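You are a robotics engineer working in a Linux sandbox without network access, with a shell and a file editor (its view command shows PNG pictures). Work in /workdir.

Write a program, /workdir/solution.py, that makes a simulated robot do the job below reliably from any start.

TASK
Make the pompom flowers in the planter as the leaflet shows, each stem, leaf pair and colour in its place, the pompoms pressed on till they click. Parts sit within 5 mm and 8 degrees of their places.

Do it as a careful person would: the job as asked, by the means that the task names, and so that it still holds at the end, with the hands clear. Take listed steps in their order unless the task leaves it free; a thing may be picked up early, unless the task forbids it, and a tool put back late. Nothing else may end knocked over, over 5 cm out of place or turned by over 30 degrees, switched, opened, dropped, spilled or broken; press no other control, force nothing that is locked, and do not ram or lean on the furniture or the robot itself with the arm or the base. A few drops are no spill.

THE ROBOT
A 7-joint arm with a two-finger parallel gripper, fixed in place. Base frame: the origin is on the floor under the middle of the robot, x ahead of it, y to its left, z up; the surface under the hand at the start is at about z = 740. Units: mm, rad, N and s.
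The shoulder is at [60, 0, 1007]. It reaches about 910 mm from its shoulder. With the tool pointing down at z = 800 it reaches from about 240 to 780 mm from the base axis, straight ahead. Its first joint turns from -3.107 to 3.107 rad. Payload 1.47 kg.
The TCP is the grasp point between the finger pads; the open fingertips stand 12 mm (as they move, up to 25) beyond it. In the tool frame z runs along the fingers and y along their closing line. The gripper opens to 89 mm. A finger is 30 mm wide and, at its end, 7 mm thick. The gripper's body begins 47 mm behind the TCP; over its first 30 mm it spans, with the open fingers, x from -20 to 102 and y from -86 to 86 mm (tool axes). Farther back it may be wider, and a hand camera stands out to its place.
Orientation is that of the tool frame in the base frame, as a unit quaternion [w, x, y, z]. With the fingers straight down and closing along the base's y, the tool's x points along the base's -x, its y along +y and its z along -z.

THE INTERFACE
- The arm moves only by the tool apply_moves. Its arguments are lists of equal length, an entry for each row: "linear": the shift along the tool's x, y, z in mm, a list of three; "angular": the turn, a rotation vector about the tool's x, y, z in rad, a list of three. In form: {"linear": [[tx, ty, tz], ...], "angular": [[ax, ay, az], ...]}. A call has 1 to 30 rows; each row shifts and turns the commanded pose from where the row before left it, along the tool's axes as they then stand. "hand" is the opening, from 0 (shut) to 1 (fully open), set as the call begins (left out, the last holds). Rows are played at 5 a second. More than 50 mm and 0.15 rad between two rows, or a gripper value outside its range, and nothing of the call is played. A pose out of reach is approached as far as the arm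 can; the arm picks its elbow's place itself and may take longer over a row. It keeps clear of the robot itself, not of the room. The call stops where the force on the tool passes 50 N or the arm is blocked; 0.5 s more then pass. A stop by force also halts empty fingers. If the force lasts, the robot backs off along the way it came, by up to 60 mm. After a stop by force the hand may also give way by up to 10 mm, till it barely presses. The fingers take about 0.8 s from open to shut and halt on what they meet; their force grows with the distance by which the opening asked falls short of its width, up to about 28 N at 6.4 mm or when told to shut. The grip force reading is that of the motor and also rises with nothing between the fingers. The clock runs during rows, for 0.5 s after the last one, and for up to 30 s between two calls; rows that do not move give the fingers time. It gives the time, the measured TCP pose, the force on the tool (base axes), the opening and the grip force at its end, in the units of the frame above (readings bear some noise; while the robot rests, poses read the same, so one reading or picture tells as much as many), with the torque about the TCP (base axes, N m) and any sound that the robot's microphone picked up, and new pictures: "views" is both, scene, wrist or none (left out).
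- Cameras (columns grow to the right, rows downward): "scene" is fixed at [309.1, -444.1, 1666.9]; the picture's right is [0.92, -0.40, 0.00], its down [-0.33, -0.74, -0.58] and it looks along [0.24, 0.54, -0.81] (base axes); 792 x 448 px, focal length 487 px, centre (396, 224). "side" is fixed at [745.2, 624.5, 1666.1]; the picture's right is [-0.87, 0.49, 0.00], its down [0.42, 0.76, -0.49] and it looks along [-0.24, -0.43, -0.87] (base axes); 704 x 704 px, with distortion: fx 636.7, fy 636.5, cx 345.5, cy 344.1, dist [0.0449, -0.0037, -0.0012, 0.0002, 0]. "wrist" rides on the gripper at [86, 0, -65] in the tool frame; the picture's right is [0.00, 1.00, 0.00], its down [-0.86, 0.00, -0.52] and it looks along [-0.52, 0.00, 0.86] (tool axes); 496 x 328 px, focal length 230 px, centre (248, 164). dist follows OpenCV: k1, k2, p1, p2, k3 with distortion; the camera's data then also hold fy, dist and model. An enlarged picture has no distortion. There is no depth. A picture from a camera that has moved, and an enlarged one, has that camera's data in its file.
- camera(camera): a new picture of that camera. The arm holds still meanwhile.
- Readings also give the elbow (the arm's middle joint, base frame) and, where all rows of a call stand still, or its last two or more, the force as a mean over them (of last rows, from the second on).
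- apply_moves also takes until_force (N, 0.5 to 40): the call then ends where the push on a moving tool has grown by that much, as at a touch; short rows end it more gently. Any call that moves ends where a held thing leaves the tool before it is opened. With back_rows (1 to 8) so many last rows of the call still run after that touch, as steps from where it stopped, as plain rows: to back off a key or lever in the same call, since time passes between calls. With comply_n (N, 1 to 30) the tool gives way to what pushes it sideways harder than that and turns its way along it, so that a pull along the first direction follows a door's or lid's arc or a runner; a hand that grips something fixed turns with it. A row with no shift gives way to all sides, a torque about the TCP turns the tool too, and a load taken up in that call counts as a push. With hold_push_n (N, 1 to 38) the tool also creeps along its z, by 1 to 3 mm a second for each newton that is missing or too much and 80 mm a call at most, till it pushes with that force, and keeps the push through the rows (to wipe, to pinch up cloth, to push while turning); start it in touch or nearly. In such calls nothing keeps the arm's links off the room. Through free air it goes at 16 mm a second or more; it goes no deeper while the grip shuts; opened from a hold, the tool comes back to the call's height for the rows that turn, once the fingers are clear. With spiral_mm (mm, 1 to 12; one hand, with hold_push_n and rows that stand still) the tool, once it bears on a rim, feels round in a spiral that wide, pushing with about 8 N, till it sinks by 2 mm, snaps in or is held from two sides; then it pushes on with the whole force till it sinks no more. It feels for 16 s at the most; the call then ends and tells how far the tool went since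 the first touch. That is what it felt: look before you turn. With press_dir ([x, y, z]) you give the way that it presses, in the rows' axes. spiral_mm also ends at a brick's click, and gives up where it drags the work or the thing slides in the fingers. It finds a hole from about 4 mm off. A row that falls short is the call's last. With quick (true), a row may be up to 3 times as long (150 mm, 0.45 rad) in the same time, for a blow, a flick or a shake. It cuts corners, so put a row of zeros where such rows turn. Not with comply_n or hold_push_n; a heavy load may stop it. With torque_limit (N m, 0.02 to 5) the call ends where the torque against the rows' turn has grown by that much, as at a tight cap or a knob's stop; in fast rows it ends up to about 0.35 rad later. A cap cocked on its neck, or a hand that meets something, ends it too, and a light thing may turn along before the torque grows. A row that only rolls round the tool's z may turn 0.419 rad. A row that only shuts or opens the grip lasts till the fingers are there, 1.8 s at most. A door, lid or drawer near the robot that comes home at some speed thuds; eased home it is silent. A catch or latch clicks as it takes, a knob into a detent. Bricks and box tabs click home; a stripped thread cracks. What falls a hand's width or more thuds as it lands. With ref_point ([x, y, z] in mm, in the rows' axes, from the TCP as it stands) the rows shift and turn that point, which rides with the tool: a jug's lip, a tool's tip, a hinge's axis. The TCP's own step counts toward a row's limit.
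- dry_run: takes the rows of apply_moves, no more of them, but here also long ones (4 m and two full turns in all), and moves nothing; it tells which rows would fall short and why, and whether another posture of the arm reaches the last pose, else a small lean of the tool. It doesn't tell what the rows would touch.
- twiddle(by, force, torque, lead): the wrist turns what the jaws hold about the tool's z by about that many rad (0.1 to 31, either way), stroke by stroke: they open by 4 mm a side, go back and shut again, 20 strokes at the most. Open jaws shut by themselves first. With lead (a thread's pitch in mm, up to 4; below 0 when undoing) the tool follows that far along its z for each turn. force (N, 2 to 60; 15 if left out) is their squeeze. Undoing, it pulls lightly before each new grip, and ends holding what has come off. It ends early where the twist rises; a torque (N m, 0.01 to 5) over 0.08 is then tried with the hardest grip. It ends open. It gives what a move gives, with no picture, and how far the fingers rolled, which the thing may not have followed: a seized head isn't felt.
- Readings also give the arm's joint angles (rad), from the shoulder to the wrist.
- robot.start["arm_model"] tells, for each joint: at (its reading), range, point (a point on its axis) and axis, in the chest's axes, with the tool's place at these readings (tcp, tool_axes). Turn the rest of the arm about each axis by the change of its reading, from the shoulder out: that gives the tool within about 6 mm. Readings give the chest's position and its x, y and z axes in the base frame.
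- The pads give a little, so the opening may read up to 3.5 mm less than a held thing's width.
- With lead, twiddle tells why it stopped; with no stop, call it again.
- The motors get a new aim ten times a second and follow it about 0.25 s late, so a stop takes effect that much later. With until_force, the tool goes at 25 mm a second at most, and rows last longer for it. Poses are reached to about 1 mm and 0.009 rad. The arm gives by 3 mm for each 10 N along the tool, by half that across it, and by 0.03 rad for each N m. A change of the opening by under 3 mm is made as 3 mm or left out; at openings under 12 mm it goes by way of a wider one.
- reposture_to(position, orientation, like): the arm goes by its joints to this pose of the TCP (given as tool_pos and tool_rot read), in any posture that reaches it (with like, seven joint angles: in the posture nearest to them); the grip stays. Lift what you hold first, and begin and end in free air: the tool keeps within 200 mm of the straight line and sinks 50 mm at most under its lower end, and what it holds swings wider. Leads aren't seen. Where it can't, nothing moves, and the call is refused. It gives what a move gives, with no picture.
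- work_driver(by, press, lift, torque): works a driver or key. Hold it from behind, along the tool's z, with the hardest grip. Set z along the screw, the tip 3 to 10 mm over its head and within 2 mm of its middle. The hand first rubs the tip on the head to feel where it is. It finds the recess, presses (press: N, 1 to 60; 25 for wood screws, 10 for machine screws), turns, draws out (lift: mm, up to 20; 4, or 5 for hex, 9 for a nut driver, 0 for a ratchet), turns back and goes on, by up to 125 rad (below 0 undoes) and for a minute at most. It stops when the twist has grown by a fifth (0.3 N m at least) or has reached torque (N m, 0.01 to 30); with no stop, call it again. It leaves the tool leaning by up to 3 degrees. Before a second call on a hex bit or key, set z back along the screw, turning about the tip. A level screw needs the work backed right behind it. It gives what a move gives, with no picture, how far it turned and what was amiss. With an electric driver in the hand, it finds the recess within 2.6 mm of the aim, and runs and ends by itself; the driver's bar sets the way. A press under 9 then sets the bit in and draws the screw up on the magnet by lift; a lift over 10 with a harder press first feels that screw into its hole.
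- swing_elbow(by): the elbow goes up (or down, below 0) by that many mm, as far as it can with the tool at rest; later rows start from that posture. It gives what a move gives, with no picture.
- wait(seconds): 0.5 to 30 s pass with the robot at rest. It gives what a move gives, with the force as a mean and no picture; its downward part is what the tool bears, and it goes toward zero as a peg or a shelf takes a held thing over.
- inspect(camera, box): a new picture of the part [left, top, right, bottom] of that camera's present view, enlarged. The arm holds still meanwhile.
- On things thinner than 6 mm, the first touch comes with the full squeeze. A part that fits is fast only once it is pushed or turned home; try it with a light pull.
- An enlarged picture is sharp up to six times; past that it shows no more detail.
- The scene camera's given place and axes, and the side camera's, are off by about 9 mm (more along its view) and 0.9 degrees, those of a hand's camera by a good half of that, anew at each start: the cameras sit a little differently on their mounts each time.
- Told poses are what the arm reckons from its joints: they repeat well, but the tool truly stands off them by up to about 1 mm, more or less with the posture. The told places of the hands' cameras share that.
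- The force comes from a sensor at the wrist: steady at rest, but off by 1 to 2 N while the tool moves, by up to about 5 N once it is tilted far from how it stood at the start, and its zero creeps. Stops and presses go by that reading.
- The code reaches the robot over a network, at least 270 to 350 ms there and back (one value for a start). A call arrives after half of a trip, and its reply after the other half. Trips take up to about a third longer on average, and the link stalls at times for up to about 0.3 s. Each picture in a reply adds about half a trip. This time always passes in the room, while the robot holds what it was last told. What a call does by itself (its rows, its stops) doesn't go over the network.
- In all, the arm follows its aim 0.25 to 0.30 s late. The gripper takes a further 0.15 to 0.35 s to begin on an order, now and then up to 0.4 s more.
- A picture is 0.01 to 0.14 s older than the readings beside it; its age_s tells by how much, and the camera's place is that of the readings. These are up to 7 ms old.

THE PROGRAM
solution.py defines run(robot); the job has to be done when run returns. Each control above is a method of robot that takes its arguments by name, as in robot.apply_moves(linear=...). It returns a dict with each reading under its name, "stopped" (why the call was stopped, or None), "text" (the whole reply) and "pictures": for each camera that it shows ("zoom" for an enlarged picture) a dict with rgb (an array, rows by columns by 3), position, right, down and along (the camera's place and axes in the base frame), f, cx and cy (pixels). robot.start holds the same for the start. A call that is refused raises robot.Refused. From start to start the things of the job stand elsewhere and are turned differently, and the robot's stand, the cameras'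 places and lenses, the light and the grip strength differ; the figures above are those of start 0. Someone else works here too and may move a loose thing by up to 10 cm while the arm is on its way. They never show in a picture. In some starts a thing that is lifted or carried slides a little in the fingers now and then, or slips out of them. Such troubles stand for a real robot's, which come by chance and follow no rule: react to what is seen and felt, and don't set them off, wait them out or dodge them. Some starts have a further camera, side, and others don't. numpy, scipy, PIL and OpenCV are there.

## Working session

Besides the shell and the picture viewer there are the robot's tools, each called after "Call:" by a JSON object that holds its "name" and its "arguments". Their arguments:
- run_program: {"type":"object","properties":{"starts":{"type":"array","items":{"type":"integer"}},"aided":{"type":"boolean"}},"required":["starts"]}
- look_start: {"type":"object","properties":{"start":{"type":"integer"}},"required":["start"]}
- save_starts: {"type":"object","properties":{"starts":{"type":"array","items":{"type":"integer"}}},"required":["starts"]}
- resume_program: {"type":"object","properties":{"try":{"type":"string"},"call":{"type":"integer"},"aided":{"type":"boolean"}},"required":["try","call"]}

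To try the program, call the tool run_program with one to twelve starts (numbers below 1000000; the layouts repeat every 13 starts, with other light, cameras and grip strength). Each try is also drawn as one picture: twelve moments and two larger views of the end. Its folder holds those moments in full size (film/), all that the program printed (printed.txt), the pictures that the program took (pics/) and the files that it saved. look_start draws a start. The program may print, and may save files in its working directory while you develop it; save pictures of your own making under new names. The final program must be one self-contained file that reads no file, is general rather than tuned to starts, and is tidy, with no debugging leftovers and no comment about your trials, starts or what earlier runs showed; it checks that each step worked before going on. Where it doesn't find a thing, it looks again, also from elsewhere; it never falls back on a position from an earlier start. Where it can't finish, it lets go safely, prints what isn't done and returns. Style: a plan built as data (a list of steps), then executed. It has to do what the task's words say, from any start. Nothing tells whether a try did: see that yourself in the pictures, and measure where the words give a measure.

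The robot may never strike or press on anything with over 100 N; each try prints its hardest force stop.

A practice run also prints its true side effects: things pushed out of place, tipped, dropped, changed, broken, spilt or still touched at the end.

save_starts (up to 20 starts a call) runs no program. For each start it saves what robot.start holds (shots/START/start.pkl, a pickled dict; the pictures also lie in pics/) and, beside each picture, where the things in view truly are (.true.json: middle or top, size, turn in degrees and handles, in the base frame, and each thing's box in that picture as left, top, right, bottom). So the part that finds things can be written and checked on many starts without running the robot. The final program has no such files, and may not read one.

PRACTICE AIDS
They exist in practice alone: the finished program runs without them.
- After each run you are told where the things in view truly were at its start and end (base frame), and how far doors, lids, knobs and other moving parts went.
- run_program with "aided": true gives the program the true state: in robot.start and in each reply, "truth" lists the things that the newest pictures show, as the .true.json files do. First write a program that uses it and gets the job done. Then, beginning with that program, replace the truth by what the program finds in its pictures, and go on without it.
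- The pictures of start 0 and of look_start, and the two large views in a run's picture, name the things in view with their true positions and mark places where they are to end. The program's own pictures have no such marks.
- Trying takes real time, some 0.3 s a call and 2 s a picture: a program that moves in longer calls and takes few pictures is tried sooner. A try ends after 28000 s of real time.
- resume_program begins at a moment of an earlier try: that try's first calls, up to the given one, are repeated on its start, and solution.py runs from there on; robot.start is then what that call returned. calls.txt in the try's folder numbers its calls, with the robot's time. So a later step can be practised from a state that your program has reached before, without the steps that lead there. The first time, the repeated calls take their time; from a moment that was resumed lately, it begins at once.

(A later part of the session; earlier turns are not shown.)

```bash
cd /workdir && cat src/p3_kit.py src/p4_fitting.py
```

```text
# ---------------------------------------------------------------- the kit's shapes

HOLE_PITCH, HOLE_DEPTH, HOLE_RADIUS = 62.0, 24.0, 5.3
PLANTER_HEIGHT = 50.0
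POMPOM_RADIUS, FLUFF_RADIUS = 20.7, 22.6    # as felt and as seen
SOCKET_DEPTH = 13.7     # also the length of a stem's tip
CLICK_STROKE = 2.0


def lathe(profile):
    """Points on a body of revolution about z, given as (radius, height) pairs."""
    ring = heading(np.arange(24) * 15 * DEG)
    return np.vstack([radius * ring + z * UP for radius, z in profile])


def globe(count):
    """Directions spread evenly all round."""
    k = np.arange(count)
    z = 1 - (2 * k + 1) / count
    return heading(2.39996 * k) * np.sqrt(1 - z * z)[:, None] + z[:, None] * UP


def block(half, centre):
    return Solid(pose(p=centre), half)


def rod(x, y, low, high, radius):
    return Solid(pose(p=[x, y, (low + high) / 2]), (0, 0, max(0, (high - low) / 2 - radius)), radius)


@dataclass(eq=False)
class Kind:
    """A kind of thing, in its own frame: z is up once it is in its place."""
    name: str
    solids: list        # what the hand keeps clear of
    pieces: list        # convex point sets that make its outline
    balls: np.ndarray = None    # what cover it when it is carried
    length: float = 0.0
    shoulder: float = 0.0

    @cached_property
    def points(self):
        return np.vstack(self.pieces)

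    @cached_property
    def middle(self):
        return (self.points.min(0) + self.points.max(0)) / 2

    @cached_property
    def radius(self):
        return norm(self.points - self.middle).max()


@dataclass(eq=False)
class Thing:
    kind: Kind
    pose: np.ndarray
    doubt: float = 6.0  # how far off the pose may be

    @property
    def centre(self):
        return apply(self.pose, self.kind.middle)

    @property
    def points(self):
        return apply(self.pose, self.kind.points)

    @property
    def tilt(self):
        return angle_between(self.pose[:3, 2], UP)

    @property
    def solids(self):
        return [Solid(self.pose @ solid.pose, solid.half, solid.radius) for solid in self.kind.solids]

    def distance(self, points):
        return np.min([solid.distance(points) for solid in self.solids], axis=0)


def stem_kind(name, length, shoulder):
    """A stem stands on its origin: a thick foot up to the shoulder, a shaft, and a thin tip."""
    neck = length - SOCKET_DEPTH
    pieces = [lathe([(4.0, 0), (4.9, 0.9), (4.9, shoulder)]), lathe([(3.9, shoulder), (3.9, neck)]),
              lathe([(2.95, neck), (2.95, length - 1.2), (1.8, length)])]
    solids = [rod(0, 0, 0, shoulder + 3, 5), rod(0, 0, shoulder - 4, length + 1, 4)]
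    balls = grid([0], [0], np.linspace(5, length - 4, 20), 5)
    return Kind(name, solids, pieces, balls, length, shoulder)


def leaf_kind():
    """A leaf pair stands on its hub; the two blades rise along x and -x."""
    hub = lathe([(7.0, 0), (8.1, 1.5), (8.5, 2.6), (8.5, 11.4), (8.1, 12.5), (7.0, 14)])
    root = pose(turn(-0.49 * Y), [8.36, 0, 6.47])
    widths = zip([0, 2, 4.2, 7, 9.8, 13.2, 16.8, 20.4, 24.4, 28], [2.5, 4.6, 6.3, 7.7, 8.4, 8.3, 7.2, 5.4, 2.7, 0])
    blade = np.vstack([grid([x], [-y, y], [-1.4, 1.4], 0)[:, :3] for x, y in widths])
    roots = [root, pose(turn(np.pi * UP)) @ root]
    solids = [Solid(pose(p=[0, 0, 7]), (3, 3, 1.5), 5.5)]
    solids += [Solid(T @ pose(p=[x, 0, 0]), half, 1.4) for T in roots
               for x, half in ((11, (8, 7, 0)), (23, (3.6, 2.5, 0)))]
    balls = [[0, 0, 7, 8]] + [[side * x, 0, z, r] for side in (1, -1)
                              for x, z, r in ((15, 10, 7), (23, 14, 7), (31, 18.5, 3))]
    return Kind("leaf pair", solids, [hub] + [apply(T, blade) for T in roots], np.array(balls), 14.0)


def pompom_kind(colour):
    """A pompom's origin is the mouth of its socket, which points down."""
    middle = 20.0 * UP
    return Kind(colour + " pompom", [Solid(pose(p=middle), (0, 0, 0), POMPOM_RADIUS)],
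                [middle + FLUFF_RADIUS * globe(900)], np.array([[*middle, FLUFF_RADIUS]]), 40.7)


def board_kind(name, pegs, rails=()):
    slab = block((105, 145, 3), [0, 0, 3])
    solids = [slab, *rails]
    for x, y in pegs:
        solids += [Solid(pose(p=[x, y, 9.5]), (1.5, 1.5, 0), 4.7), rod(x, y, 8, 21, 2.8)]
    return Kind(name, solids, [slab.corners])


def planter_kind():
    """The planter's origin is the middle of its top; its row of holes runs along x. It tapers downward."""
    top, bottom = block((155, 41, 0), [0, 0, 0]), block((148.5, 34.5, 0), [0, 0, -PLANTER_HEIGHT])
    body = block((155, 41, PLANTER_HEIGHT / 2), [0, 0, -PLANTER_HEIGHT / 2])
    return Kind("planter", [body], [np.vstack([top.corners, bottom.corners])])


def leaflet_kind():
    """The leaflet's origin is the middle of its lower edge; it leans back towards x."""
    stand = Solid(pose(turn(27 * DEG * Y)) @ pose(p=[85, 0, 150]), (88, 214, 153))
    return Kind("leaflet", [stand], [stand.corners])


SHORT, MEDIUM, LONG = STEMS = (stem_kind("short stem", 89.3, 45.0), stem_kind("medium stem", 122.3, 58.5),
                               stem_kind("long stem", 155.3, 71.5))
LEAF = leaf_kind()
BLUE, PINK, RED, ORANGE, YELLOW = POMPOMS = tuple(map(pompom_kind, ("blue", "pink", "red", "orange", "yellow")))
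PLANTER, LEAFLET = planter_kind(), leaflet_kind()
PEGS = {"stem board": [(-42, y) for y in (-105, -35, 35, 105)],
        "pompom board": [(50, -95), (50, 0), (50, 95), (-50, -95), (-50, 60)]}
BOARDS = (board_kind("stem board", PEGS["stem board"], [block((14, 128, 11), [60, 0, 17])]),
          board_kind("pompom board", PEGS["pompom board"]))


# ---------------------------------------------------------------- the leaflet's plan

@dataclass(eq=False)
class Step:
    """Puts a part in its place. Holes count from -2, at the left end of the row, to 2."""
    kind: Kind
    hole: int
    yaw: float = 0.0    # of a leaf pair: degrees from the row, anticlockwise seen from above

    def __str__(self):
        return f"{self.kind.name} at hole {self.hole + 3}"

    @property
    def stem(self):
        """The step that plants this flower's stem."""
        return next(step for step in PLAN if step.hole == self.hole and step.kind in STEMS)

    @property
    def stroke(self):
        """How far the part goes into its hole, or over its stem's end."""
        stem = self.stem.kind
        return HOLE_DEPTH if self.kind in STEMS else stem.length - stem.shoulder if self.kind is LEAF else SOCKET_DEPTH

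    @property
    def place(self):
        """The part's pose in the planter's frame."""
        entry = 0.0 if self.kind in STEMS else self.stem.kind.length - HOLE_DEPTH
        return pose(turn(self.yaw * DEG * UP), [HOLE_PITCH * self.hole, 0, entry - self.stroke])


PANELS = [
    [Step(SHORT, 0)],
    [Step(MEDIUM, -2), Step(MEDIUM, 2)],
    [Step(LONG, -1), Step(LONG, 1)],
    [Step(LEAF, -2, 35), Step(LEAF, 2, 35), Step(LEAF, -1, -35), Step(LEAF, 1, -35)],
    [Step(BLUE, 0)],
    [Step(YELLOW, -2), Step(ORANGE, 2)],
    [Step(PINK, -1), Step(RED, 1)],
]
PLAN = [step for panel in PANELS for step in panel]


# ---------------------------------------------------------------- the kit's colours

# Log red/green and log blue/green, less those of the table.
TINTS = {BLUE: (-0.46, 0.81), PINK: (0.84, 0.46), RED: (1.8, 0.35), ORANGE: (0.86, -1.08), YELLOW: (0.42, -1.58)}
BEAD_TINT = np.array([0.3, -0.22])


def chroma(rgb):
    logs = np.log(rgb + 4)
    return logs[..., ::2] - logs[..., 1:2]


class Palette:
    """Tells things by their colour against the table's, which takes out the camera's cast."""

    def __init__(self, views):
        self.table_chroma = np.median(np.vstack([chroma(view.smooth)[:200, 100:400].reshape(-1, 2)
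                                                 for view in views]), axis=0)

    def tint(self, rgb):
        return chroma(rgb) - self.table_chroma

    def green(self, view):
        return (self.tint(view.smooth).max(-1) < -0.17).astype(np.float32)

    def vivid(self, view):
        """Pompoms: strong colours other than green and brown."""
        red, blue = np.moveaxis(self.tint(view.smooth), -1, 0)
        mask = (blue > 0.42) | (red > 0.3) & ((blue > 0.25) | (red - blue > 1.1)) | (red > 0) & (blue < -0.75)
        return (mask & (view.smooth.max(-1) > 14)).astype(np.float32)

    def table(self, view):
        return (np.abs(self.tint(view.smooth).sum(-1)) < 0.1).astype(np.float32)

    def plain(self, view):
        """White and wooden things. Sunlight makes white look warm, but also bright."""
        red, blue = np.moveaxis(self.tint(view.smooth), -1, 0)
        light, table = view.smooth.mean(-1), self.table(view) > 0
        bright = light > 1.4 * np.median(light[table] if table.any() else light)
        plain = (red + blue > 0.1) & (self.vivid(view) == 0)
        warm = red - blue > 0.2 + 0.15 * bright
        return (plain & ~warm).astype(np.float32), (plain & warm).astype(np.float32)

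    def white(self, view):
        return self.plain(view)[0]

    def wood(self, view):
        return self.plain(view)[1]

    def pompom_of(self, rgb):
        """The kind of pompom that has this mean colour."""
        tint = complex(*self.tint(rgb))
        ratios = {kind: np.log(tint / complex(*known)) for kind, known in TINTS.items()}
        return min(ratios, key=lambda kind: np.hypot(ratios[kind].real / 2, ratios[kind].imag))


# ---------------------------------------------------------------- fitting shapes to pictures

def outline(view, T, pieces, spacing):
    """Points (the shape's frame) about spacing mm apart on the silhouette of a shape made of
    convex pieces, and the silhouette's outward normals in the picture."""
    hulls = []
    for piece in pieces:
        pixels = view.project(apply(T, piece))
        order = cv2.convexHull(pixels.astype(np.float32), returnPoints=False)[:, 0]
        edges = np.roll(pixels[order], -1, 0) - pixels[order]
        lengths = norm(edges) + 1e-9
        hulls.append((piece[order], pixels[order], lengths, edges[:, ::-1] * [1, -1] / lengths[:, None]))
    step = spacing * np.clip(view.scale(apply(T, pieces[0].mean(0))), 0.1, 30)
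    points, normals = [], []
    for i, (corners, _, lengths, outward) in enumerate(hulls):
        ends = np.cumsum(lengths)
        marks = np.arange(step / 2, ends[-1], step)
        k = np.searchsorted(ends, marks)
        share = 1 - (ends[k] - marks) / lengths[k]
        spots = corners[k] + share[:, None] * (corners[(k + 1) % len(corners)] - corners[k])
        pixels = view.project(apply(T, spots))
        free = np.ones(len(spots), bool)
        for j, (_, rim, _, rim_normals) in enumerate(hulls):
            if j != i:
                free &= (pixels @ rim_normals.T - np.sum(rim * rim_normals, 1)).max(1) > 0.1 * step
        points.append(spots[free])
        normals.append(outward[k][free])
    return np.vstack(points), np.vstack(normals)


def edge_offsets(view, mask, pixels, normals, reach):
    """How far along each normal the nearest way out of the mask lies (infinite: not within reach)."""
    steps = np.arange(-int(reach) - 1, int(reach) + 2.0)
    inside = sample(mask, pixels[:, None] + steps[:, None] * normals[:, None]) > 0.5
    middles = steps[:-1] + 0.5
    away = np.where(inside[:, :-1] & ~inside[:, 1:], np.abs(middles), np.inf)
    rough = middles[away.argmin(1)]
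    fine = np.arange(-2.5, 3.0, 0.5)
    colours = sample(view.smooth, pixels[:, None] + (rough[:, None] + fine)[..., None] * normals[:, None])
    change = np.maximum(0, np.einsum("nkc,nc->nk", np.diff(colours, axis=1), colours[:, -1] - colours[:, 0]))
    weights = change ** 2 + 1e-9
    offsets = rough + weights @ (fine[:-1] + 0.25) / weights.sum(1)
    return np.where(np.isfinite(away.min(1)), offsets, np.inf)


@dataclass
class Fit:
    pose: np.ndarray
    misses: np.ndarray  # for each point of the outline in view, its distance to an edge, in bands
    sides: np.ndarray   # and which of four ways the outline faces there
    length: float       # of the outline in view

    @property
    def share(self):
        """How much of the outline in view lies on an edge."""
        return np.sum(self.misses < 1.5) / max(len(self.misses), 20)

    @property
    def quality(self):
        """Like the share, but a close fit counts for more, and a short side as much as a long one."""
        weights = 1 / (np.bincount(self.sides)[self.sides] + 3)
        return weights @ (1 / (1 + self.misses ** 2)) / max(weights.sum(), 1)


def fit_shape(sights, pieces, T, reach=6.0, trust=(20, 20, 20, 1, 1, 1), spacing=1.5, band=0.5, rounds=12,
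              frame=None, blockers=()):
    """Moves a shape from the pose T till its outline lies on the masks' edges.

    sights: (view, mask) pairs. An edge is first sought within reach, in the end within band.
    trust: how far T may be off along and about the axes of frame (the base's, at the shape's middle).
    Outline that blockers hide is left out."""
    if frame is None:
        frame = pose(p=apply(T, np.vstack(pieces)).mean(0))
    first, moved, stiffness = inv(frame) @ T, np.eye(4), np.diag(np.asarray(trust, float) ** -2)
    for round_no in range(rounds + 1):
        T, width = frame @ moved @ first, max(band, reach * 0.65 ** round_no)
        rows, misses, sides = [np.zeros((0, 6))], [np.zeros(0)], [np.zeros(0, int)]
        for view, mask in sights:
            points, normals = outline(view, T, pieces, spacing)
            points = apply(T, points)
            shown = view.shows(points, 2) & ~view.hidden(points, blockers)
            points, normals = points[shown], normals[shown]
            if not len(points):
                continue
            pixels, scale = view.project(points), view.scale(points)
            flat = np.sum(normals * (pixels - view.centre), 1, keepdims=True) / view.f
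            outward = np.hstack([normals, -flat]) @ view.pose[:3, :3].T @ frame[:3, :3]
            levers = apply(inv(frame), points) - moved[:3, 3]
            rows.append(np.hstack([outward, np.cross(levers, outward)]))
            misses.append(edge_offsets(view, mask, pixels, normals, 2 * width * scale.mean() + 1) / scale)
            sides.append(np.round(azimuth(normals) / (90 * DEG)).astype(int) % 4)
        miss = np.concatenate(misses)
        if round_no == rounds:
            return Fit(T, np.abs(miss) / band, np.concatenate(sides), len(miss) * spacing)
        J, miss = np.vstack(rows)[np.isfinite(miss)], miss[np.isfinite(miss)]
        weights = spacing / 3 / width ** 2 / (1 + (2 * miss / width) ** 2)
        pull = stiffness @ np.r_[moved[:3, 3], rotvec(moved[:3, :3])]
        step = np.linalg.solve(J.T @ (J * weights[:, None]) + stiffness, J.T @ (weights * miss) - pull)
        moved = nudged(moved, step)
```

```bash
cd /workdir && sed -n 195,262p src/p1_geometry.py; sed -n 1,50p src/p2_arm.py
```

```text
def grid(xs, ys, zs, radius):
    return np.stack(np.meshgrid(xs, ys, zs, [radius]), -1).reshape(-1, 4)


def finger_balls(opening):
    """Balls (x, y, z, radius; tool frame) over both fingers."""
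    y, tip = opening / 2, fingertip(opening)
    across = np.linspace(-14.5, 14.5, 7)
    one = np.vstack([grid(across, [y + 1, y + 6], [tip - 1], 1),
                     grid(across, [y + 3.5], tip - np.array([6, 12, 19, 26, 33]), 3.5),
                     grid([-5, 5], [y + 8], tip - np.array([12, 20, 28, 36]), 4.5)])
    return np.vstack([one, one * [1, -1, 1, 1]])


def body_balls(opening):
    """Balls over the fingers' links, the gripper's body and the camera, with some room to spare."""
    y, tip = opening / 2, fingertip(opening)
    link = np.vstack([grid([-8, 8], [y + 8], [tip - 43], 11), grid([-7, 7], [y + 24], [tip - 58], 13),
                      grid([0], [y + 33], [tip - 73], 16), grid([0], [y + 18], [tip - 90], 16)])
    return np.vstack([
        link, link * [1, -1, 1, 1],
        grid([-12, 0, 12], np.linspace(-42, 42, 7), [-57], 14),
        grid([-10, 10], np.linspace(-36, 36, 5), [-80], 22),
        grid([-7, 7], [-26, 0, 26], [-108, -138], 34), grid([0], [0], [-175], 58),
        grid([-41], [0], [-96, -113], 22),
        [[89, 0, -72, 24], [70, 0, -92, 14], [55, 0, -108, 14]]])


def hand_balls(opening):
    return np.vstack([finger_balls(opening), body_balls(opening)])


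def balls_in_view(opening):
    """Those of the hand's balls that its camera may see."""
    balls = hand_balls(opening)
    return balls[balls[:, 2] > -50]


@dataclass
class Solid:
    """A box with rounded edges: a ball, a rod or a slab, by its sizes."""
    pose: np.ndarray
    half: tuple
    radius: float = 0.0

    @property
    def corners(self):
        return apply(self.pose, grid(*np.outer(np.add(self.half, self.radius), [-1, 1]), 0)[:, :3])

    def distance(self, points):
        outside = np.abs((points - self.pose[:3, 3]) @ self.pose[:3, :3]) - self.half
        return norm(np.maximum(outside, 0)) + np.minimum(outside.max(-1), 0) - self.radius


def clearance(poses, balls, solids, enough=30.0):
    """For each pose, the least gap (up to enough) between the balls that ride on it and the solids."""
    poses = poses.reshape(-1, 4, 4)
    gaps = np.full(len(poses), float(enough))
    middle = (balls[:, :3].min(0) + balls[:, :3].max(0)) / 2
    extent = (norm(balls[:, :3] - middle) + balls[:, 3]).max()
    centres, middles = apply(poses, balls[:, :3]), apply(poses, middle)
    for solid in solids:
        near = solid.distance(middles) < extent + gaps
        if near.any():
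            gaps[near] = np.minimum(gaps[near], (solid.distance(centres[near]) - balls[:, 3]).min(1))
    return gaps


# ---------------------------------------------------------------- moving the arm

TABLE = 740.0
SKY = 950.0     # no part of the kit stands higher
MIDDLE = np.array([480.0, 0.0, TABLE])
NO_LOAD = np.zeros((0, 4))
STILL = {"linear": [[0, 0, 0]], "angular": [[0, 0, 0]]}


class Arm:
    """Moves the tool. Every move is reckoned from the pose last read."""

    def __init__(self, robot, obstacles):
        self.robot, self.obstacles = robot, obstacles
        self.kinematics = Kinematics(robot.start)
        self.load = NO_LOAD
        self.snaps = 0
        self.note(robot.start)

    def note(self, reply):
        w, x, y, z = reply["tool_rot"]
        self.pose = pose(Rotation.from_quat([x, y, z, w]).as_matrix(), reply["tool_pos"])
        self.joints = np.array(reply["joint angles"])
        self.opening = reply["opening"]
        self.snaps += any(line.startswith("heard") and ("snap" in line or "click" in line)
                          for line in reply["text"].splitlines())
        return reply

    def play(self, path, **options):
        """Runs through the poses of path, a row each, till a call is stopped."""
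        steps = inv(np.concatenate([self.pose[None], path[:-1]])) @ path
        for part in np.array_split(steps, -(-len(steps) // 30)):
            reply = self.note(self.robot.apply_moves(
                linear=part[:, :3, 3].tolist(), angular=rotvec(part[:, :3, :3]).tolist(), **options))
            if reply["stopped"]:
                break
        return reply

    def line(self, target, step=30.0, **options):
        gap = inv(self.pose) @ target
        rows = np.ceil(max(norm(gap[:3, 3]) / step, norm(rotvec(gap[:3, :3])) / 0.13, 1))
        return self.play(between(self.pose, target, int(rows)), **options)

    def shift(self, by, step=30.0, **options):
        return self.line(shifted(self.pose, by), step, **options)

    def jaws(self, opening):
        """Drives the fingers to an opening and gives the one they come to."""
```

```bash
cd /workdir && cat src/p5_finding.py
```

```text
# ---------------------------------------------------------------- finding the large things

CELL = 5.0
CELLS = np.stack(np.meshgrid(np.arange(150, 1150, CELL), np.arange(-950, 950, CELL), [0], indexing="ij"), -1)[:, :, 0]
ON_THE_TABLE = np.array([1, 1, 1e-3, 1e-5, 1e-5, 0.01]) * 15     # trust: a shift and a turn about z


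def top_down(sights, z):
    """For each sight, its mask as seen on the cells at a height, and the weight to give it."""
    cells = CELLS + z * UP
    values = np.array([sample(mask, view.project(cells)) for view, mask in sights])
    return values, np.array([view.shows(cells) * view.scale(cells) ** 2 for view, _ in sights])


def mean_map(sights, z):
    values, weights = top_down(sights, z)
    return ((values * weights).sum(0) + 0.005) / (weights.sum(0) + 0.01)


def best_rectangle(chart, half, yaws, z, sides=((0, 0),)):
    """Where on the chart a rectangle stands out most from the strip round it, and by how much.
    With sides (ways along its x and y), it must stand out from the strip's part on each of them."""
    span = np.ceil((np.hypot(*half) + 20) / CELL) * CELL
    offsets = np.stack(np.meshgrid(*[np.arange(-span, span + 1, CELL)] * 2, [0], indexing="ij"), -1)[:, :, 0]
    within_reach = (CELLS[..., 0] > 300) & (norm(CELLS) < 1050)
    best = (-np.inf, None)
    for yaw in yaws:
        R = turn(yaw * UP)
        gap = Solid(pose(R), (*half, 1e3)).distance(offsets)
        strips = [(gap > 4) & (gap < 20) & (offsets @ R[:, :2] @ side > -30) for side in sides]
        patterns = [np.float32((gap < -3) / (gap < -3).sum() - strip / strip.sum()) for strip in strips]
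        scores = np.min([cv2.filter2D(np.float32(chart), -1, pattern) for pattern in patterns], 0) * within_reach
        cell = np.unravel_index(scores.argmax(), scores.shape)
        best = max(best, (scores[cell], pose(R, CELLS[cell] + z * UP)), key=lambda b: b[0])
    return best


def fit_large(kind, sights, T, reach=14.0):
    return fit_shape(sights, kind.pieces, T, reach, ON_THE_TABLE, spacing=6, band=2)


def white_sight(view, palette):
    """The view, blind where parts cover things, and its white mask."""
    parts = ndimage.binary_dilation(palette.green(view) + palette.vivid(view) > 0, iterations=2)
    return replace(view, blind=np.maximum(view.blind, parts)), palette.white(view)


def find_planter(views, palette):
    sights, top = [white_sight(view, palette) for view in views], TABLE + PLANTER_HEIGHT
    score, T = best_rectangle(mean_map(sights, top), (155, 41), np.arange(0, 180, 3) * DEG, top, [(0, 1), (0, -1)])
    fit = fit_large(PLANTER, sights, T)
    if score < 0.2 or score < 0.3 and fit.share < 0.6:
        raise Trouble("the planter isn't seen")
    return fit.pose


def peg_contrast(board, view, wood):
    """How much lighter than round about the picture is where the board has its pegs."""
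    ring = heading(np.arange(12) * 30 * DEG)
    contrasts = [0.0]
    for x, y in PEGS[board.kind.name]:
        spots = apply(board.pose, np.vstack([3.5 * ring + 13 * UP, 16 * ring + 6 * UP]) + [x, y, 0])
        pixels = view.project(spots)
        wooden = sample(wood, pixels) > 0.5
        if view.shows(spots).all() and wooden[:12].mean() > 0.7 and wooden[12:].mean() > 0.4:
            light = np.log(sample(view.smooth, pixels).mean(-1) + 4)
            contrasts.append(np.clip(np.median(light[:12]) - np.median(light[12:][wooden[12:]]), -0.05, 0.3))
    return np.mean(contrasts)


def spot_boards(views, palette):
    """The poses of the wooden boards, each up to a half turn."""
    sights = [(view, (1 + palette.wood(view) - palette.table(view)) / 2) for view in views]
    chart, poses = mean_map(sights, TABLE + 6), []
    for _ in BOARDS:
        score, T = best_rectangle(chart, (105, 145), np.arange(0, 180, 3) * DEG, TABLE)
        if score > 0.45:
            poses.append(T)
            chart[Thing(BOARDS[0], T).distance(CELLS + TABLE * UP) < 5] = 0.2
    return poses


def make_out_board(views, palette, T):
    """Which board lies at about T, and which way round: its pegs tell, in the first view."""
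    sights = [(view, palette.wood(view)) for view in views]
    T = fit_large(BOARDS[0], sights, T).pose
    choices = [Thing(kind, T @ pose(turn(yaw * UP))) for kind in BOARDS for yaw in (0, np.pi)]
    return max(choices, key=lambda board: peg_contrast(board, *sights[0]))


def chart_table(views, palette):
    """The cells that some picture shows as bare table."""
    values, weights = top_down([(view, palette.table(view)) for view in views], TABLE)
    bare = ndimage.binary_opening(((values > 0.9) & (weights > 0)).any(0), iterations=2)
    labels, _ = ndimage.label(bare)
    return bare & (np.bincount(labels.ravel())[labels] > 400)


def find_leaflet(views, palette, bare):
    chart = np.where(bare, 0, mean_map([(view, palette.white(view)) for view in views], TABLE))
    score, T = best_rectangle(chart, (60, 210), np.arange(-60, 61, 2) * DEG, TABLE, sides=[(-1, 0)])
    return [Thing(LEAFLET, T @ pose(p=[-60, 0, 0]))] if score > 0.45 else []


def find_walls(bare):
    """Walls are taken to stand along the table's far edge and its two ends."""
    middle, size, angle = cv2.minAreaRect(CELLS[bare][:, :2].astype(np.float32))
    walls = []
    for k in range(4):
        R = turn((angle + 90 * k) * DEG * UP)
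        if R[0, 0] > -0.7:
            walls.append(Solid(pose(R, np.r_[middle, TABLE] + (size[k % 2] / 2 + 200) * R[:, 0]), (200, 2000, 2000)))
    return walls


# ---------------------------------------------------------------- the planter's holes

def find_hole(view, palette, place, reach):
    """The pixel of the middle of the dark hole nearest to a place on the planter, or None."""
    scale, pixel = view.scale(place), view.project(place)
    span = (reach + 2 * HOLE_RADIUS) * scale
    fine = max(1.0, 5 / scale)
    offsets = np.stack(np.meshgrid(*[np.arange(-span, span, 1 / fine)] * 2), -1)
    light = sample(view.rgb.mean(-1).astype(np.float32), pixel + offsets)
    dark = (light < 0.62 * np.percentile(light, 70)) & (sample(palette.green(view), pixel + offsets) < 0.5)
    labels, count = ndimage.label(ndimage.binary_fill_holes(ndimage.binary_opening(dark, iterations=2)))
    area = np.pi * (HOLE_RADIUS * scale * fine) ** 2 * -view.ray(pixel)[2]
    found = []
    for label in range(1, count + 1):
        blob = labels == label
        if 0.55 * area < blob.sum() < 1.5 * area and blob[1:-1, 1:-1].sum() == blob.sum():
            middle = offsets[blob].mean(0)
            if norm(offsets[blob] - middle).max() < 1.35 * HOLE_RADIUS * scale:
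                found.append(pixel + middle)
    found = [spot for spot in found if view.shows(view.at_height(spot, place[2]), 0.9 * HOLE_RADIUS * scale)]
    return min(found, key=lambda spot: norm(spot - pixel), default=None)


def hole_rim(planter, hole):
    """Where a hole (-2 to 2) turns dark, just under its chamfer."""
    return apply(planter, [HOLE_PITCH * hole, 0, -0.8])


def calibrate(views, palette, planter):
    """The camera's true pose in its told one and the planter's pose, from the holes in the views."""
    seen = [(view, hole, find_hole(view, palette, hole_rim(planter, hole), 20))
            for view in views for hole in range(-2, 3)]
    seen = [sighting for sighting in seen if sighting[2] is not None]
    if len(seen) < 14:
        raise Trouble("too few of the planter's holes are seen")

    def poses(x):
        return pose(turn(x[3:6]), x[:3]), nudged(planter, np.r_[x[6:9], 0, 0, x[9]])

    def misses(x):
        correction, place = poses(x)
        rows = [x[:9] / [40, 40, 80, 0.06, 0.06, 0.06, 100, 100, 0.1]]
        for view, hole, pixel in seen:
            rim, true = hole_rim(place, hole), replace(view, pose=view.told @ correction)
            rows.append((true.project(rim) - pixel) / true.scale(rim))
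        return np.concatenate(rows)

    sizes = [1, 1, 1, 0.005, 0.005, 0.005, 1, 1, 1, 0.01]
    result = least_squares(misses, np.zeros(10), x_scale=sizes, loss="soft_l1", f_scale=0.3)
    if np.median(np.abs(result.fun)) > 0.5:
        raise Trouble("the planter's holes don't agree between the pictures")
    return poses(result.x)


# ---------------------------------------------------------------- finding pompoms

def fit_part(part, views, palette, reach, trust=(20, 20, 20, 1, 1, 1), **options):
    """Fits a part's outline to the views, beginning at its pose. A pompom's outline is fuzzy and
    shows no turn; that of a lying stem is blurred by its shine."""
    if part.kind in POMPOMS:
        masks, trust = map(palette.vivid, views), (*trust[:3], 1e-5, 1e-5, 1e-5)
        options.update(spacing=2.5, band=1.2)
    else:
        masks = map(palette.green, views)
        options.update(band=1.2 if part.kind in STEMS and part.tilt > 30 * DEG else 0.5)
    return fit_shape(list(zip(views, masks)), part.kind.pieces, part.pose, reach, trust, **options)


def disc(view, centre, radius):
    return view.blot(np.array([[*centre, radius]])) > 0


def spot_pompoms(view, palette, height):
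    """Kind and rough middle of each pompom in one picture, were it at about that height."""
    vivid = palette.vivid(view)
    if view.blind is not None:
        vivid = vivid * (view.blind < 0.5)
    whole = ndimage.binary_fill_holes(ndimage.binary_closing(np.pad(vivid, 3), iterations=2))[3:-3, 3:-3]
    depth = ndimage.distance_transform_edt(np.pad(whole, 1))[1:-1, 1:-1]
    spots = []
    while depth.max() > 3:
        pixel = np.array(np.unravel_index(depth.argmax(), depth.shape)[::-1])
        radius, middle = depth.max(), view.at_height(pixel, height)
        cv2.circle(depth, tuple(int(v) for v in pixel), int(1.5 * radius), 0, -1)
        if 0.6 < radius / view.scale(middle) / FLUFF_RADIUS < 1.6:
            face = disc(view, middle, 0.8 * radius / view.scale(middle)) & (vivid > 0)
            if face.any():
                spots.append((palette.pompom_of(view.rgb[face].mean(0)), middle, radius))
    return spots


def find_pompoms(views, palette, height, blockers):
    """The pompoms that at least two of the views show, as if they stood upright."""
    spots = [(view, *spot) for view in views for spot in spot_pompoms(view, palette, height)]
    found = []
    for kind in POMPOMS:
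        rays = [(view.place, unit(middle - view.place)) for view, seen, middle, _ in spots if seen is kind]
        fits = []
        for (a, along_a), (b, along_b) in combinations(rays, 2):
            (s, t), *_ = np.linalg.lstsq(np.array([along_a, -along_b]).T, b - a, rcond=None)
            ends = np.array([a + s * along_a, b + t * along_b])
            if norm(ends[0] - ends[1]) < 14 and TABLE + 8 < ends[0, 2] < SKY:
                guess = Thing(kind, pose(p=ends.mean(0) - kind.middle))
                fits.append(fit_part(guess, views, palette, 8, blockers=blockers))
        best = max(fits, key=lambda fit: fit.share, default=None)
        if best and best.share > 0.55:
            found.append(Thing(kind, best.pose))
    return found


@cache
def socket_poses():
    """Poses about a pompom's middle whose z points each way that its socket might."""
    return pose([axes_along(way) for way in globe(9000)])


def find_socket(view, palette, centre):
    """The way a pompom's socket points, if the picture shows its wooden bead amid the tufts; else None."""
    tint = palette.tint(cv2.GaussianBlur(view.smooth, (0, 0), 0.25 * view.scale(centre)))
    own = np.median(tint[disc(view, centre, POMPOM_RADIUS)], axis=0)
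    wooden = np.float32(np.clip(1 - norm(tint - BEAD_TINT) / norm(own - BEAD_TINT), 0, 1) * (1 - palette.green(view)))
    poses = shifted(socket_poses(), centre)
    poses = poses[angle_between(poses[:, :3, 2], view.place - apply(poses, 20 * UP)) < 78.5 * DEG]
    bead, tufts = (sample(wooden, view.project(apply(poses, lathe([ring])))) for ring in ((5.0, 20.0), (9.5, 19.5)))
    scores, ways = np.percentile(bead, 25, axis=1) - np.median(tufts, axis=1), poses[:, :3, 2]
    if scores.max() < 0.5:
        return None
    return unit((np.maximum(0, scores - 0.7 * scores.max()) * (ways @ ways[scores.argmax()] > 0.97)) @ ways)


# ---------------------------------------------------------------- finding stems and leaves

VOXEL = 3.0


def carve(sights, middle, radius):
    """The points round middle that are green in every sight."""
    span = np.arange(-radius, radius, VOXEL)
    points = grid(middle[0] + span, middle[1] + span, np.arange(TABLE + 1.5, SKY - 30, VOXEL), 0)[:, :3]
    for view, mask in sights:
        points = points[sample(mask, view.project(points)) > 0.3]
        points = points[view.shows(points)]
    return points


def longest_run(cloud, random):
    """The ends of the straight stretch that holds most of the cloud, and which points it holds."""
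    best = np.zeros(len(cloud), bool)
    for a, b in cloud[random.integers(len(cloud), size=(150, 2))]:
        if 15 < norm(b - a) < 160:
            along = (cloud - a) @ unit(b - a)
            near = norm(cloud - a - np.outer(along, unit(b - a))) < 9
            order = np.sort(along[near])
            breaks = order[:-1][np.diff(order) > 9] + 1
            held = near & (np.searchsorted(breaks, along) == np.searchsorted(breaks, 0))
            best = held if held.sum() > best.sum() else best
    if best.sum() < 3:
        return cloud[:2], np.ones(len(cloud), bool)
    middle = cloud[best].mean(0)
    axis = np.linalg.svd(cloud[best] - middle, full_matrices=False)[2][0]
    along = (cloud[best] - middle) @ (axis := axis * np.sign(axis[2] + 1e-9))
    return middle + np.outer([along.min(), along.max()], axis), best


def guesses(ends, floor):
    """Kinds and poses of the green parts that might stretch between two ends, the lower one first.
    An upright stem there would stand on floor."""
    axis, length = unit(ends[1] - ends[0]), norm(ends[1] - ends[0])
    if axis[2] > 0.9:
        foot = ends[1] - axis * (ends[1, 2] - floor) / axis[2]
        return [(kind, pose(swing(UP, axis), foot)) for kind in STEMS if abs(norm(ends[1] - foot) - kind.length) < 17]
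    found = [(kind, pose(swing(UP, way), ends.mean(0) - kind.length / 2 * way))
             for kind in STEMS if -14 < kind.length - length < 22 for way in (axis, -axis)]
    if 28 < length < 110:
        across = unit(np.cross(UP, axis))
        slides = [0] if 52 < length < 76 else [length / 2 - 32, 32 - length / 2]
        for slide, roll in product(slides, np.arange(0, 360, 45) * DEG):
            R = np.array([axis, across, np.cross(axis, across)]).T @ turn(roll * X)
            found.append((LEAF, pose(R, ends.mean(0) + slide * axis - R @ LEAF.middle)))
    return found


def settled(part, floor):
    """A part that is about at the floor's height rests on it. If about upright, a leaf pair stands
    exactly so; a stem may lean in its hole."""
    foot, axis, lowest = part.pose[:3, 3], part.pose[:3, 2], part.points[part.points[:, 2].argmin()]
    if part.kind is LEAF and part.tilt < 7 * DEG and abs(foot[2] - floor(foot)) < 3:
        return Thing(LEAF, pose(swing(axis, UP) @ part.pose[:3, :3], [*part.centre[:2], floor(foot)]))
    if part.kind in STEMS and part.tilt < 10 * DEG and abs(foot[2] - floor(foot)) < 8:
        return Thing(part.kind, shifted(part.pose, (floor(foot) - foot[2]) * axis))
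    gap = lowest[2] - floor(lowest)
    axes = axes_along(axis) if part.kind in STEMS else part.pose[:3, :3]
    return Thing(part.kind, pose(axes, foot - gap * UP * (-4 < gap < 2)))


def find_greens(views, palette, middle, radius, known, blockers, floor):
    """The stems and leaf pairs round middle, other than the known ones."""
    sights = [(view, palette.green(view)) for view in views]
    cloud, random, found = carve(sights, middle, radius), np.random.default_rng(0), []
    for thing in known:
        cloud = cloud[thing.distance(cloud) > 7]
    while len(cloud) > 25:
        ends, held = longest_run(cloud, random)
        if held.sum() < 25:
            break
        rough = [(kind, fit_shape(sights, kind.pieces, T, spacing=3, band=0.8, rounds=6))
                 for kind, T in guesses(ends, floor(ends[0]))]
        fits = []
        for kind, first in sorted(rough, key=lambda guess: -guess[1].share)[:2]:
            fit = fit_part(Thing(kind, first.pose), views, palette, 2.5, blockers=blockers)
            if fit.share > 0.55 and (kind in STEMS or apply(fit.pose, kind.points)[:, 2].min() > TABLE - 2.5):
                fits.append((first.share + fit.share, Thing(kind, fit.pose)))
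        if fits:
            thing = settled(max(fits, key=lambda fit: fit[0])[1], floor)
            near = thing.distance(cloud) < 7
            if (near & held).sum() > 15:
                found.append(thing)
                held = near
        cloud = cloud[~held]
    return found
```

```bash
cd /workdir && cat src/p6_scene.py
```

```text
# ---------------------------------------------------------------- keeping track of the table

TABLE_TOP = block((1500, 1500, 100), [600, 0, TABLE - 100])
UP_TO_THE_SKY = block((1500, 1500, 100), [600, 0, SKY - 115])


class Scene:
    """What stands where, as last seen."""

    def __init__(self):
        self.planter = None     # its pose
        self.boards, self.leaflet, self.walls = [], [], []
        self.bare = None        # the cells that are bare table
        self.loose = []
        self.planted = {}       # step: the pose of its part in the planter's frame
        self.stale = True       # things may be anywhere

    def planter_moved(self, seen_at):
        return norm(apply(seen_at, PLANTER.points) - apply(self.planter, PLANTER.points)).max() > 4

    def planted_part(self, step):
        return Thing(step.kind, self.planter @ self.planted[step])

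    def planted_parts(self):
        return [self.planted_part(step) for step in self.planted]

    def parts(self, but=None):
        """All the parts that aren't in the hand, but for one."""
        return [part for part in self.loose + self.planted_parts()
                if but is None or part.kind is not but.kind or norm(part.centre - but.centre) > 12]

    def flower(self, hole):
        """The steps whose parts are planted at a hole, from the stem up."""
        return [step for step in PLAN if step.hole == hole and step in self.planted]

    def floor(self, point):
        """The height on which an upright part stands at a point: table, board or a hole's bottom."""
        spot = np.r_[point[:2], TABLE + 3]
        if Thing(PLANTER, self.planter).distance(spot) < 0:
            return TABLE + PLANTER_HEIGHT - HOLE_DEPTH
        return TABLE + 6 * any(board.solids[0].distance(spot) < 4 for board in self.boards)

    def large(self):
        """The solids that may hide a part."""
        things = self.leaflet + ([] if self.planter is None else [Thing(PLANTER, self.planter)])
        rails = [board.solids[1] for board in self.boards if board.kind is BOARDS[0]]
        return rails + [solid for thing in things for solid in thing.solids]

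    def supports(self):
        return [TABLE_TOP] + [board.solids[0] for board in self.boards]

    def standing(self, without=None):
        """Every solid that stands on the supports, but for one part's."""
        pegs = [solid for board in self.boards for solid in board.solids[-2 * len(PEGS[board.kind.name]):]]
        return self.walls + self.large() + pegs + [solid for part in self.parts(without) for solid in part.solids]

    def solids(self):
        return self.supports() + self.standing()

    def free_spots(self, near):
        """A few places of bare table with room round them, the best first."""
        inland = CELL * ndimage.distance_transform_edt(ndimage.binary_fill_holes(np.pad(self.bare, 1)))[1:-1, 1:-1]
        bare = ndimage.binary_erosion(self.bare, iterations=6) & (inland > 55)
        spots = (CELLS + TABLE * UP)[bare][::3]
        solids = self.standing() + self.supports()[1:]
        room = np.min([solid.distance(spots + 10 * UP) for solid in solids] + [inland[bare][::3]], axis=0)
        cost = (np.maximum(0, 150 - room) / 50) ** 2 + ((norm(spots - [60, 0, TABLE]) - 480) / 90) ** 2
        cost += norm(spots - near) / 400 + 100 * (room < 50)
        chosen = []
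        while len(chosen) < 5 and cost.min() < 100:
            chosen.append(spots[cost.argmin()])
            cost[norm(spots - chosen[-1]) < 70] = np.inf
        return chosen


class Finder:
    """Looks over the table and keeps the scene up to date."""

    # Where the camera goes along y for a survey, and which side of the hand it is on.
    STATIONS = ((110, -1), (-390, -1), (-170, 1), (330, 1), (560, 1), (-600, -1))

    def __init__(self, eye, scene):
        self.eye, self.arm, self.scene = eye, eye.arm, scene
        self.palette = None
        self.surveys = 0

    def anything(self):
        """What to keep clear of when parts may stand anywhere."""
        return self.scene.solids() + [UP_TO_THE_SKY]

    def from_the_sky(self, point, radius, directions):
        """A close-up taken with the whole hand higher than anything on the table."""
        overhang = max(25, self.arm.load[:, 2].max(initial=0))
        height = max(SKY + 75 + overhang - point[2], 3 * radius, 160)
        places = point + directions * height / directions[:, 2:]
        blockers = [solid for solid in self.scene.large() if solid.distance(point) > 0.9 * min(radius, 30)]
        return self.eye.look(point, radius, places, blockers=blockers, solids=self.anything())

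    def all_round(self, point, radius):
        """Up to three close-ups from directions as well spread as the room allows."""
        directions, views = from_above(np.arange(0, 360, 30) * DEG, np.array([50, 63, 78]) * DEG), []
        while len(views) < 3:
            used = np.array([unit(view.place - point) for view in views]).reshape(-1, 1, 3)
            apart = angle_between(directions, used).min(0, initial=np.pi)
            aside = np.abs(directions @ unit(np.cross(*used[:, 0]))) > 0.35 if len(views) == 2 else True
            choices = ((apart > 32 * DEG) & aside, apart > 32 * DEG, apart > 20 * DEG, apart > 12 * DEG)
            looks = (self.from_the_sky(point, radius, directions[choice]) for choice in choices if choice.any())
            if (view := next(filter(None, looks), None)) is None:
                break
            views.append(view)
        return views

    def sweep(self):
        """Wide pictures of the whole table; each sweep takes them from other places."""
        scene, views = self.scene, []
        x = (520, 430, 580)[self.surveys % 3]
        self.surveys += 1
        for y, side in self.STATIONS:
            target = pose(hand_down(side * np.pi / 2), [x, y - 86 * side, SKY + 110])
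            postures, good = self.arm.kinematics.inverse(target)
            if good[0] and self.arm.gaps(target, postures, solids=self.anything())[0] > 50:
                self.arm.travel(target)
                views.append(self.eye.picture())
            if len(views) == 4 and not scene.walls:
                self.palette = Palette(views)
                self.chart(views)
        return views

    def chart(self, views):
        scene = self.scene
        scene.bare = chart_table(views, self.palette)
        scene.walls = find_walls(scene.bare)
        scene.leaflet = find_leaflet(views, self.palette, scene.bare) or scene.leaflet

    def calibrate(self, planter):
        """Finds how the camera truly sits on the hand, and gives the planter's exact pose."""
        views = []
        for way, elevation in ((0, 88), (90, 55), (135, 48), (180, 55), (270, 55), (0, 55)):
            ways = azimuth(planter[:3, 0]) + (way + np.array([-20, 0, 20])) * DEG
            places = planter[:3, 3] + from_above(ways, elevation * DEG) * 260 / np.sin(elevation * DEG)
            target = self.eye.viewpoint(planter[:3, 3], 90, places, self.scene.large(), self.anything())
            if target is not None:
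                self.arm.travel(target)
                views.append(self.eye.close_up([hole_rim(planter, -2), hole_rim(planter, 2)], 30))
        self.eye.correction, planter = calibrate(views, self.palette, planter)
        return planter

    def survey(self):
        """Finds everything anew."""
        scene = self.scene
        scene.stale = True
        views = self.sweep()
        planter = find_planter(views, self.palette)
        if scene.planter is None:
            planter = self.calibrate(planter)
            views = [replace(view, pose=view.told @ self.eye.correction) for view in views]
        self.note_planter(planter)
        self.chart(views)
        scene.boards = []
        for T in spot_boards(views, self.palette):
            top = self.from_the_sky(T[:3, 3], 120, from_above(np.arange(0, 360, 45) * DEG, [75 * DEG, 88 * DEG]))
            scene.boards.append(make_out_board([top] * (top is not None) + views, self.palette, T))
        self.check_row()
        pending = [step for step in PLAN if step not in scene.planted]
        if pending and self.surveys > 1:
            self.inspect_closely(pending[0])    # a part that got away may have fallen into its place
        self.take_stock(views)
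        scene.stale = False

    def note_planter(self, planter):
        """The row counts from the robot's left, and keeps its sense if the planter is moved."""
        sense = -Y if self.scene.planter is None else self.scene.planter[:3, 0]
        planter = planter @ pose(turn(np.pi * UP * (planter[:3, 0] @ sense < 0)))
        if self.scene.planter is None or self.scene.planter_moved(planter):
            self.scene.planter = planter

    def planter_in_place(self, view):
        sights = [white_sight(view, self.palette)]
        return fit_shape(sights, PLANTER.pieces, self.scene.planter, 4, ON_THE_TABLE / 20, spacing=6, band=2).share > 0.7

    def find_planter_again(self):
        """Looks for the planter round where it stood. The hand may be holding a part."""
        views, near = [], self.scene.planter[:3, 3]
        for way in (90, 270):
            directions = from_above((way + np.array([-60, -30, 0, 30, 60])) * DEG, [65 * DEG, 80 * DEG])
            if self.from_the_sky(near, 100, directions):
                views.append(self.eye.picture())
        self.note_planter(find_planter(views or [self.eye.picture()], self.palette))

    def refit(self, part, views, reach, trust, **options):
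        """Fits a part to the views. Its outline doesn't show behind other things, or before its like."""
        others = self.scene.parts(but=part)
        alike = [other for other in others if (other.kind in POMPOMS) == (part.kind in POMPOMS)]
        blockers = self.scene.large() + [solid for other in others for solid in other.solids]
        views = [view.without(alike, 2) for view in views]
        return fit_part(part, views, self.palette, reach, trust, blockers=blockers, **options)

    def inspect(self, step, views):
        """Notes how the step's part sits at its place, if the views show it there."""
        scene, kind = self.scene, step.kind
        place = scene.planter @ step.place
        trust = (1.5, 1.5, 1.5, 0.03, 0.03, 1e-5) if kind in STEMS else (2.5, 2.5, 2, 0.04, 0.04, 0.2)
        fits = []
        for yaw in (0, 20, -20, 40, -40, 60, -60, 80, -80) if kind is LEAF else (0,):
            guess = Thing(kind, place @ pose(turn(yaw * DEG * UP)))
            fit = self.refit(guess, views, 5, trust, frame=pose(p=place[:3, 3]))
            if fit.share > 0.55 and norm(Thing(kind, fit.pose).centre - guess.centre) < 8:
                fits.append(fit)
                if fit.share > 0.75:
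                    break
        if fits:
            scene.planted[step] = inv(scene.planter) @ max(fits, key=lambda fit: fit.share).pose
        return bool(fits)

    def inspect_closely(self, step):
        centre = apply(self.scene.planter @ step.place, step.kind.middle)
        return self.inspect(step, self.all_round(centre, step.kind.radius + 15))

    def check_row(self):
        """Looks how all that was planted sits, and forgets what isn't there. What carries a part is there."""
        scene = self.scene
        if not scene.planted:
            return
        views = self.all_round(scene.planter[:3, 3] + 60 * UP, 150)
        if views and not self.planter_in_place(views[-1]):
            self.find_planter_again()
        for step in [step for step in reversed(PLAN) if step in scene.planted]:
            carries = step is not scene.flower(step.hole)[-1]
            if not (carries and step.kind in STEMS or self.inspect(step, views) or self.inspect_closely(step) or carries):
                del scene.planted[step]

    def on_the_table(self, view, point):
        scene = self.scene
        return (point[0] > 170 and not view.hidden(point[None], scene.walls)[0]
                and not any(view.hidden(point[None] + 4 * UP, thing.solids)[0] for thing in scene.leaflet))

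    def take_stock(self, views):
        """Notes the loose parts that the wide views show, and looks closely at every green one."""
        scene = self.scene
        scene.loose = []
        for kind in set(POMPOMS) - {step.kind for step in scene.planted}:
            spots = [(radius * -view.ray(view.project(middle))[2], middle) for view in views
                     for seen, middle, radius in spot_pompoms(view, self.palette, TABLE + 24)
                     if seen is kind and self.on_the_table(view, middle)]
            if spots:
                scene.loose.append(Thing(kind, pose(p=max(spots, key=lambda spot: spot[0])[1] - kind.middle), 15))
        tried = []
        while len(tried) < 14:
            spots = [spot for view in views for spot in self.green_spots(view)
                     if all(norm(spot - other) > 30 for other in tried)]
            if not spots:
                break
            tried.append(min(spots, key=lambda spot: norm(spot - self.arm.pose[:3, 3])))
            self.examine(np.mean([spot for spot in spots if norm(spot - tried[-1]) < 75], 0) + 55 * UP, 125)

    def green_spots(self, view):
        """Places on the table of green patches that no known part accounts for."""
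        labels, count = ndimage.label(self.palette.green(view) > view.without(self.scene.parts(), 7).blind)
        spots = []
        for label in range(1, count + 1):
            points = view.at_height(np.argwhere(labels == label)[:, ::-1], TABLE + 15)
            foot = points[norm(points - view.place).argmin()]
            if len(points) > 90 * view.scale(foot) ** 2 > 15 and self.on_the_table(view, foot):
                spots.append(foot)
        return spots

    def examine(self, point, radius):
        """Looks closely at what lies round a point and notes it. Gives the parts and the views."""
        scene, views = self.scene, self.all_round(point, radius)
        if len(views) < 2:
            return [], views

        def covered(part):
            corners = Solid(part.pose @ pose(p=part.kind.middle), np.ptp(part.kind.points, axis=0) / 2, 3).corners
            return np.abs(corners - point)[:, :2].max() < radius + 20 and all(v.shows(corners).all() for v in views)

        blockers = scene.large()
        found = find_greens(views, self.palette, point, radius + 20, scene.planted_parts(), blockers, scene.floor)
        found += find_pompoms(views, self.palette, point[2], blockers)
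        planted = {step.kind for step in scene.planted if step.kind in POMPOMS}
        found = [part for part in found if covered(part) and part.kind not in planted]

        def superseded(old):
            return covered(old) or any(norm(old.centre - new.centre) < 15 or old.kind is new.kind in POMPOMS
                                       for new in found)

        scene.loose = [old for old in scene.loose if not superseded(old)] + found
        return found, views

    def locate(self, kind):
        """A loose part of that kind, freshly and closely seen. If it isn't where it was noted,
        other things may have been moved too."""
        scene = self.scene
        for _ in range(4):
            surveyed = scene.stale
            if surveyed:
                self.survey()
            known = [part for part in scene.loose if part.kind is kind]
            if known:
                guess = min(known, key=self.handiness)
                found, views = self.examine(guess.centre, kind.radius + (30 if kind in STEMS else 40))
                found = [part for part in found if part.kind is kind]
                part = min(found, key=lambda part: norm(part.centre - guess.centre), default=None)
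                if part and (surveyed or norm(part.centre - guess.centre) < guess.doubt):
                    if kind in POMPOMS:
                        self.orient(part, views)
                    return part
            scene.stale = True
        raise Trouble(f"no {kind.name} is found")

    def handiness(self, part):
        """Lower for a part that stands upright, near the robot and near the hand."""
        return 150 * min(part.tilt, 1) + norm(part.centre) / 3 + norm(part.centre - self.arm.pose[:3, 3])

    def orient(self, pompom, views):
        """Turns the pompom's pose to where its socket is, looking also from low down if need be.
        A socket that isn't seen is underneath, unless the pompom lies off its board with a side unseen."""
        scene, centre = self.scene, pompom.centre
        sockets = [socket for view in views if (socket := find_socket(view, self.palette, centre)) is not None]
        ways, blockers = np.arange(0, 360, 15) * DEG, scene.standing(without=pompom)
        unseen = np.full(len(ways), np.pi)
        for apart, elevation in product((80 * DEG, 50 * DEG), (17 * DEG, 25 * DEG)):
            while not sockets and unseen.max() > apart:
                directions = from_above(ways[unseen > apart], elevation)
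                places = np.vstack([centre + distance * directions for distance in (190, 280)])
                view = self.eye.look(centre, 27, places, blockers=blockers)
                if view is None:
                    break
                unseen = np.minimum(unseen, np.abs(wrap(ways - azimuth(view.place - centre))))
                sockets += [socket] if (socket := find_socket(view, self.palette, centre)) is not None else []
        if not sockets and unseen.max() > 65 * DEG and scene.floor(centre) == TABLE:
            sockets = [from_above(ways[unseen.argmax()], -31 * DEG)[0]]
        if sockets:
            R = axes_along(-unit(np.sum(sockets, axis=0)))
            pompom.pose = pose(R, centre - R @ pompom.kind.middle)
```

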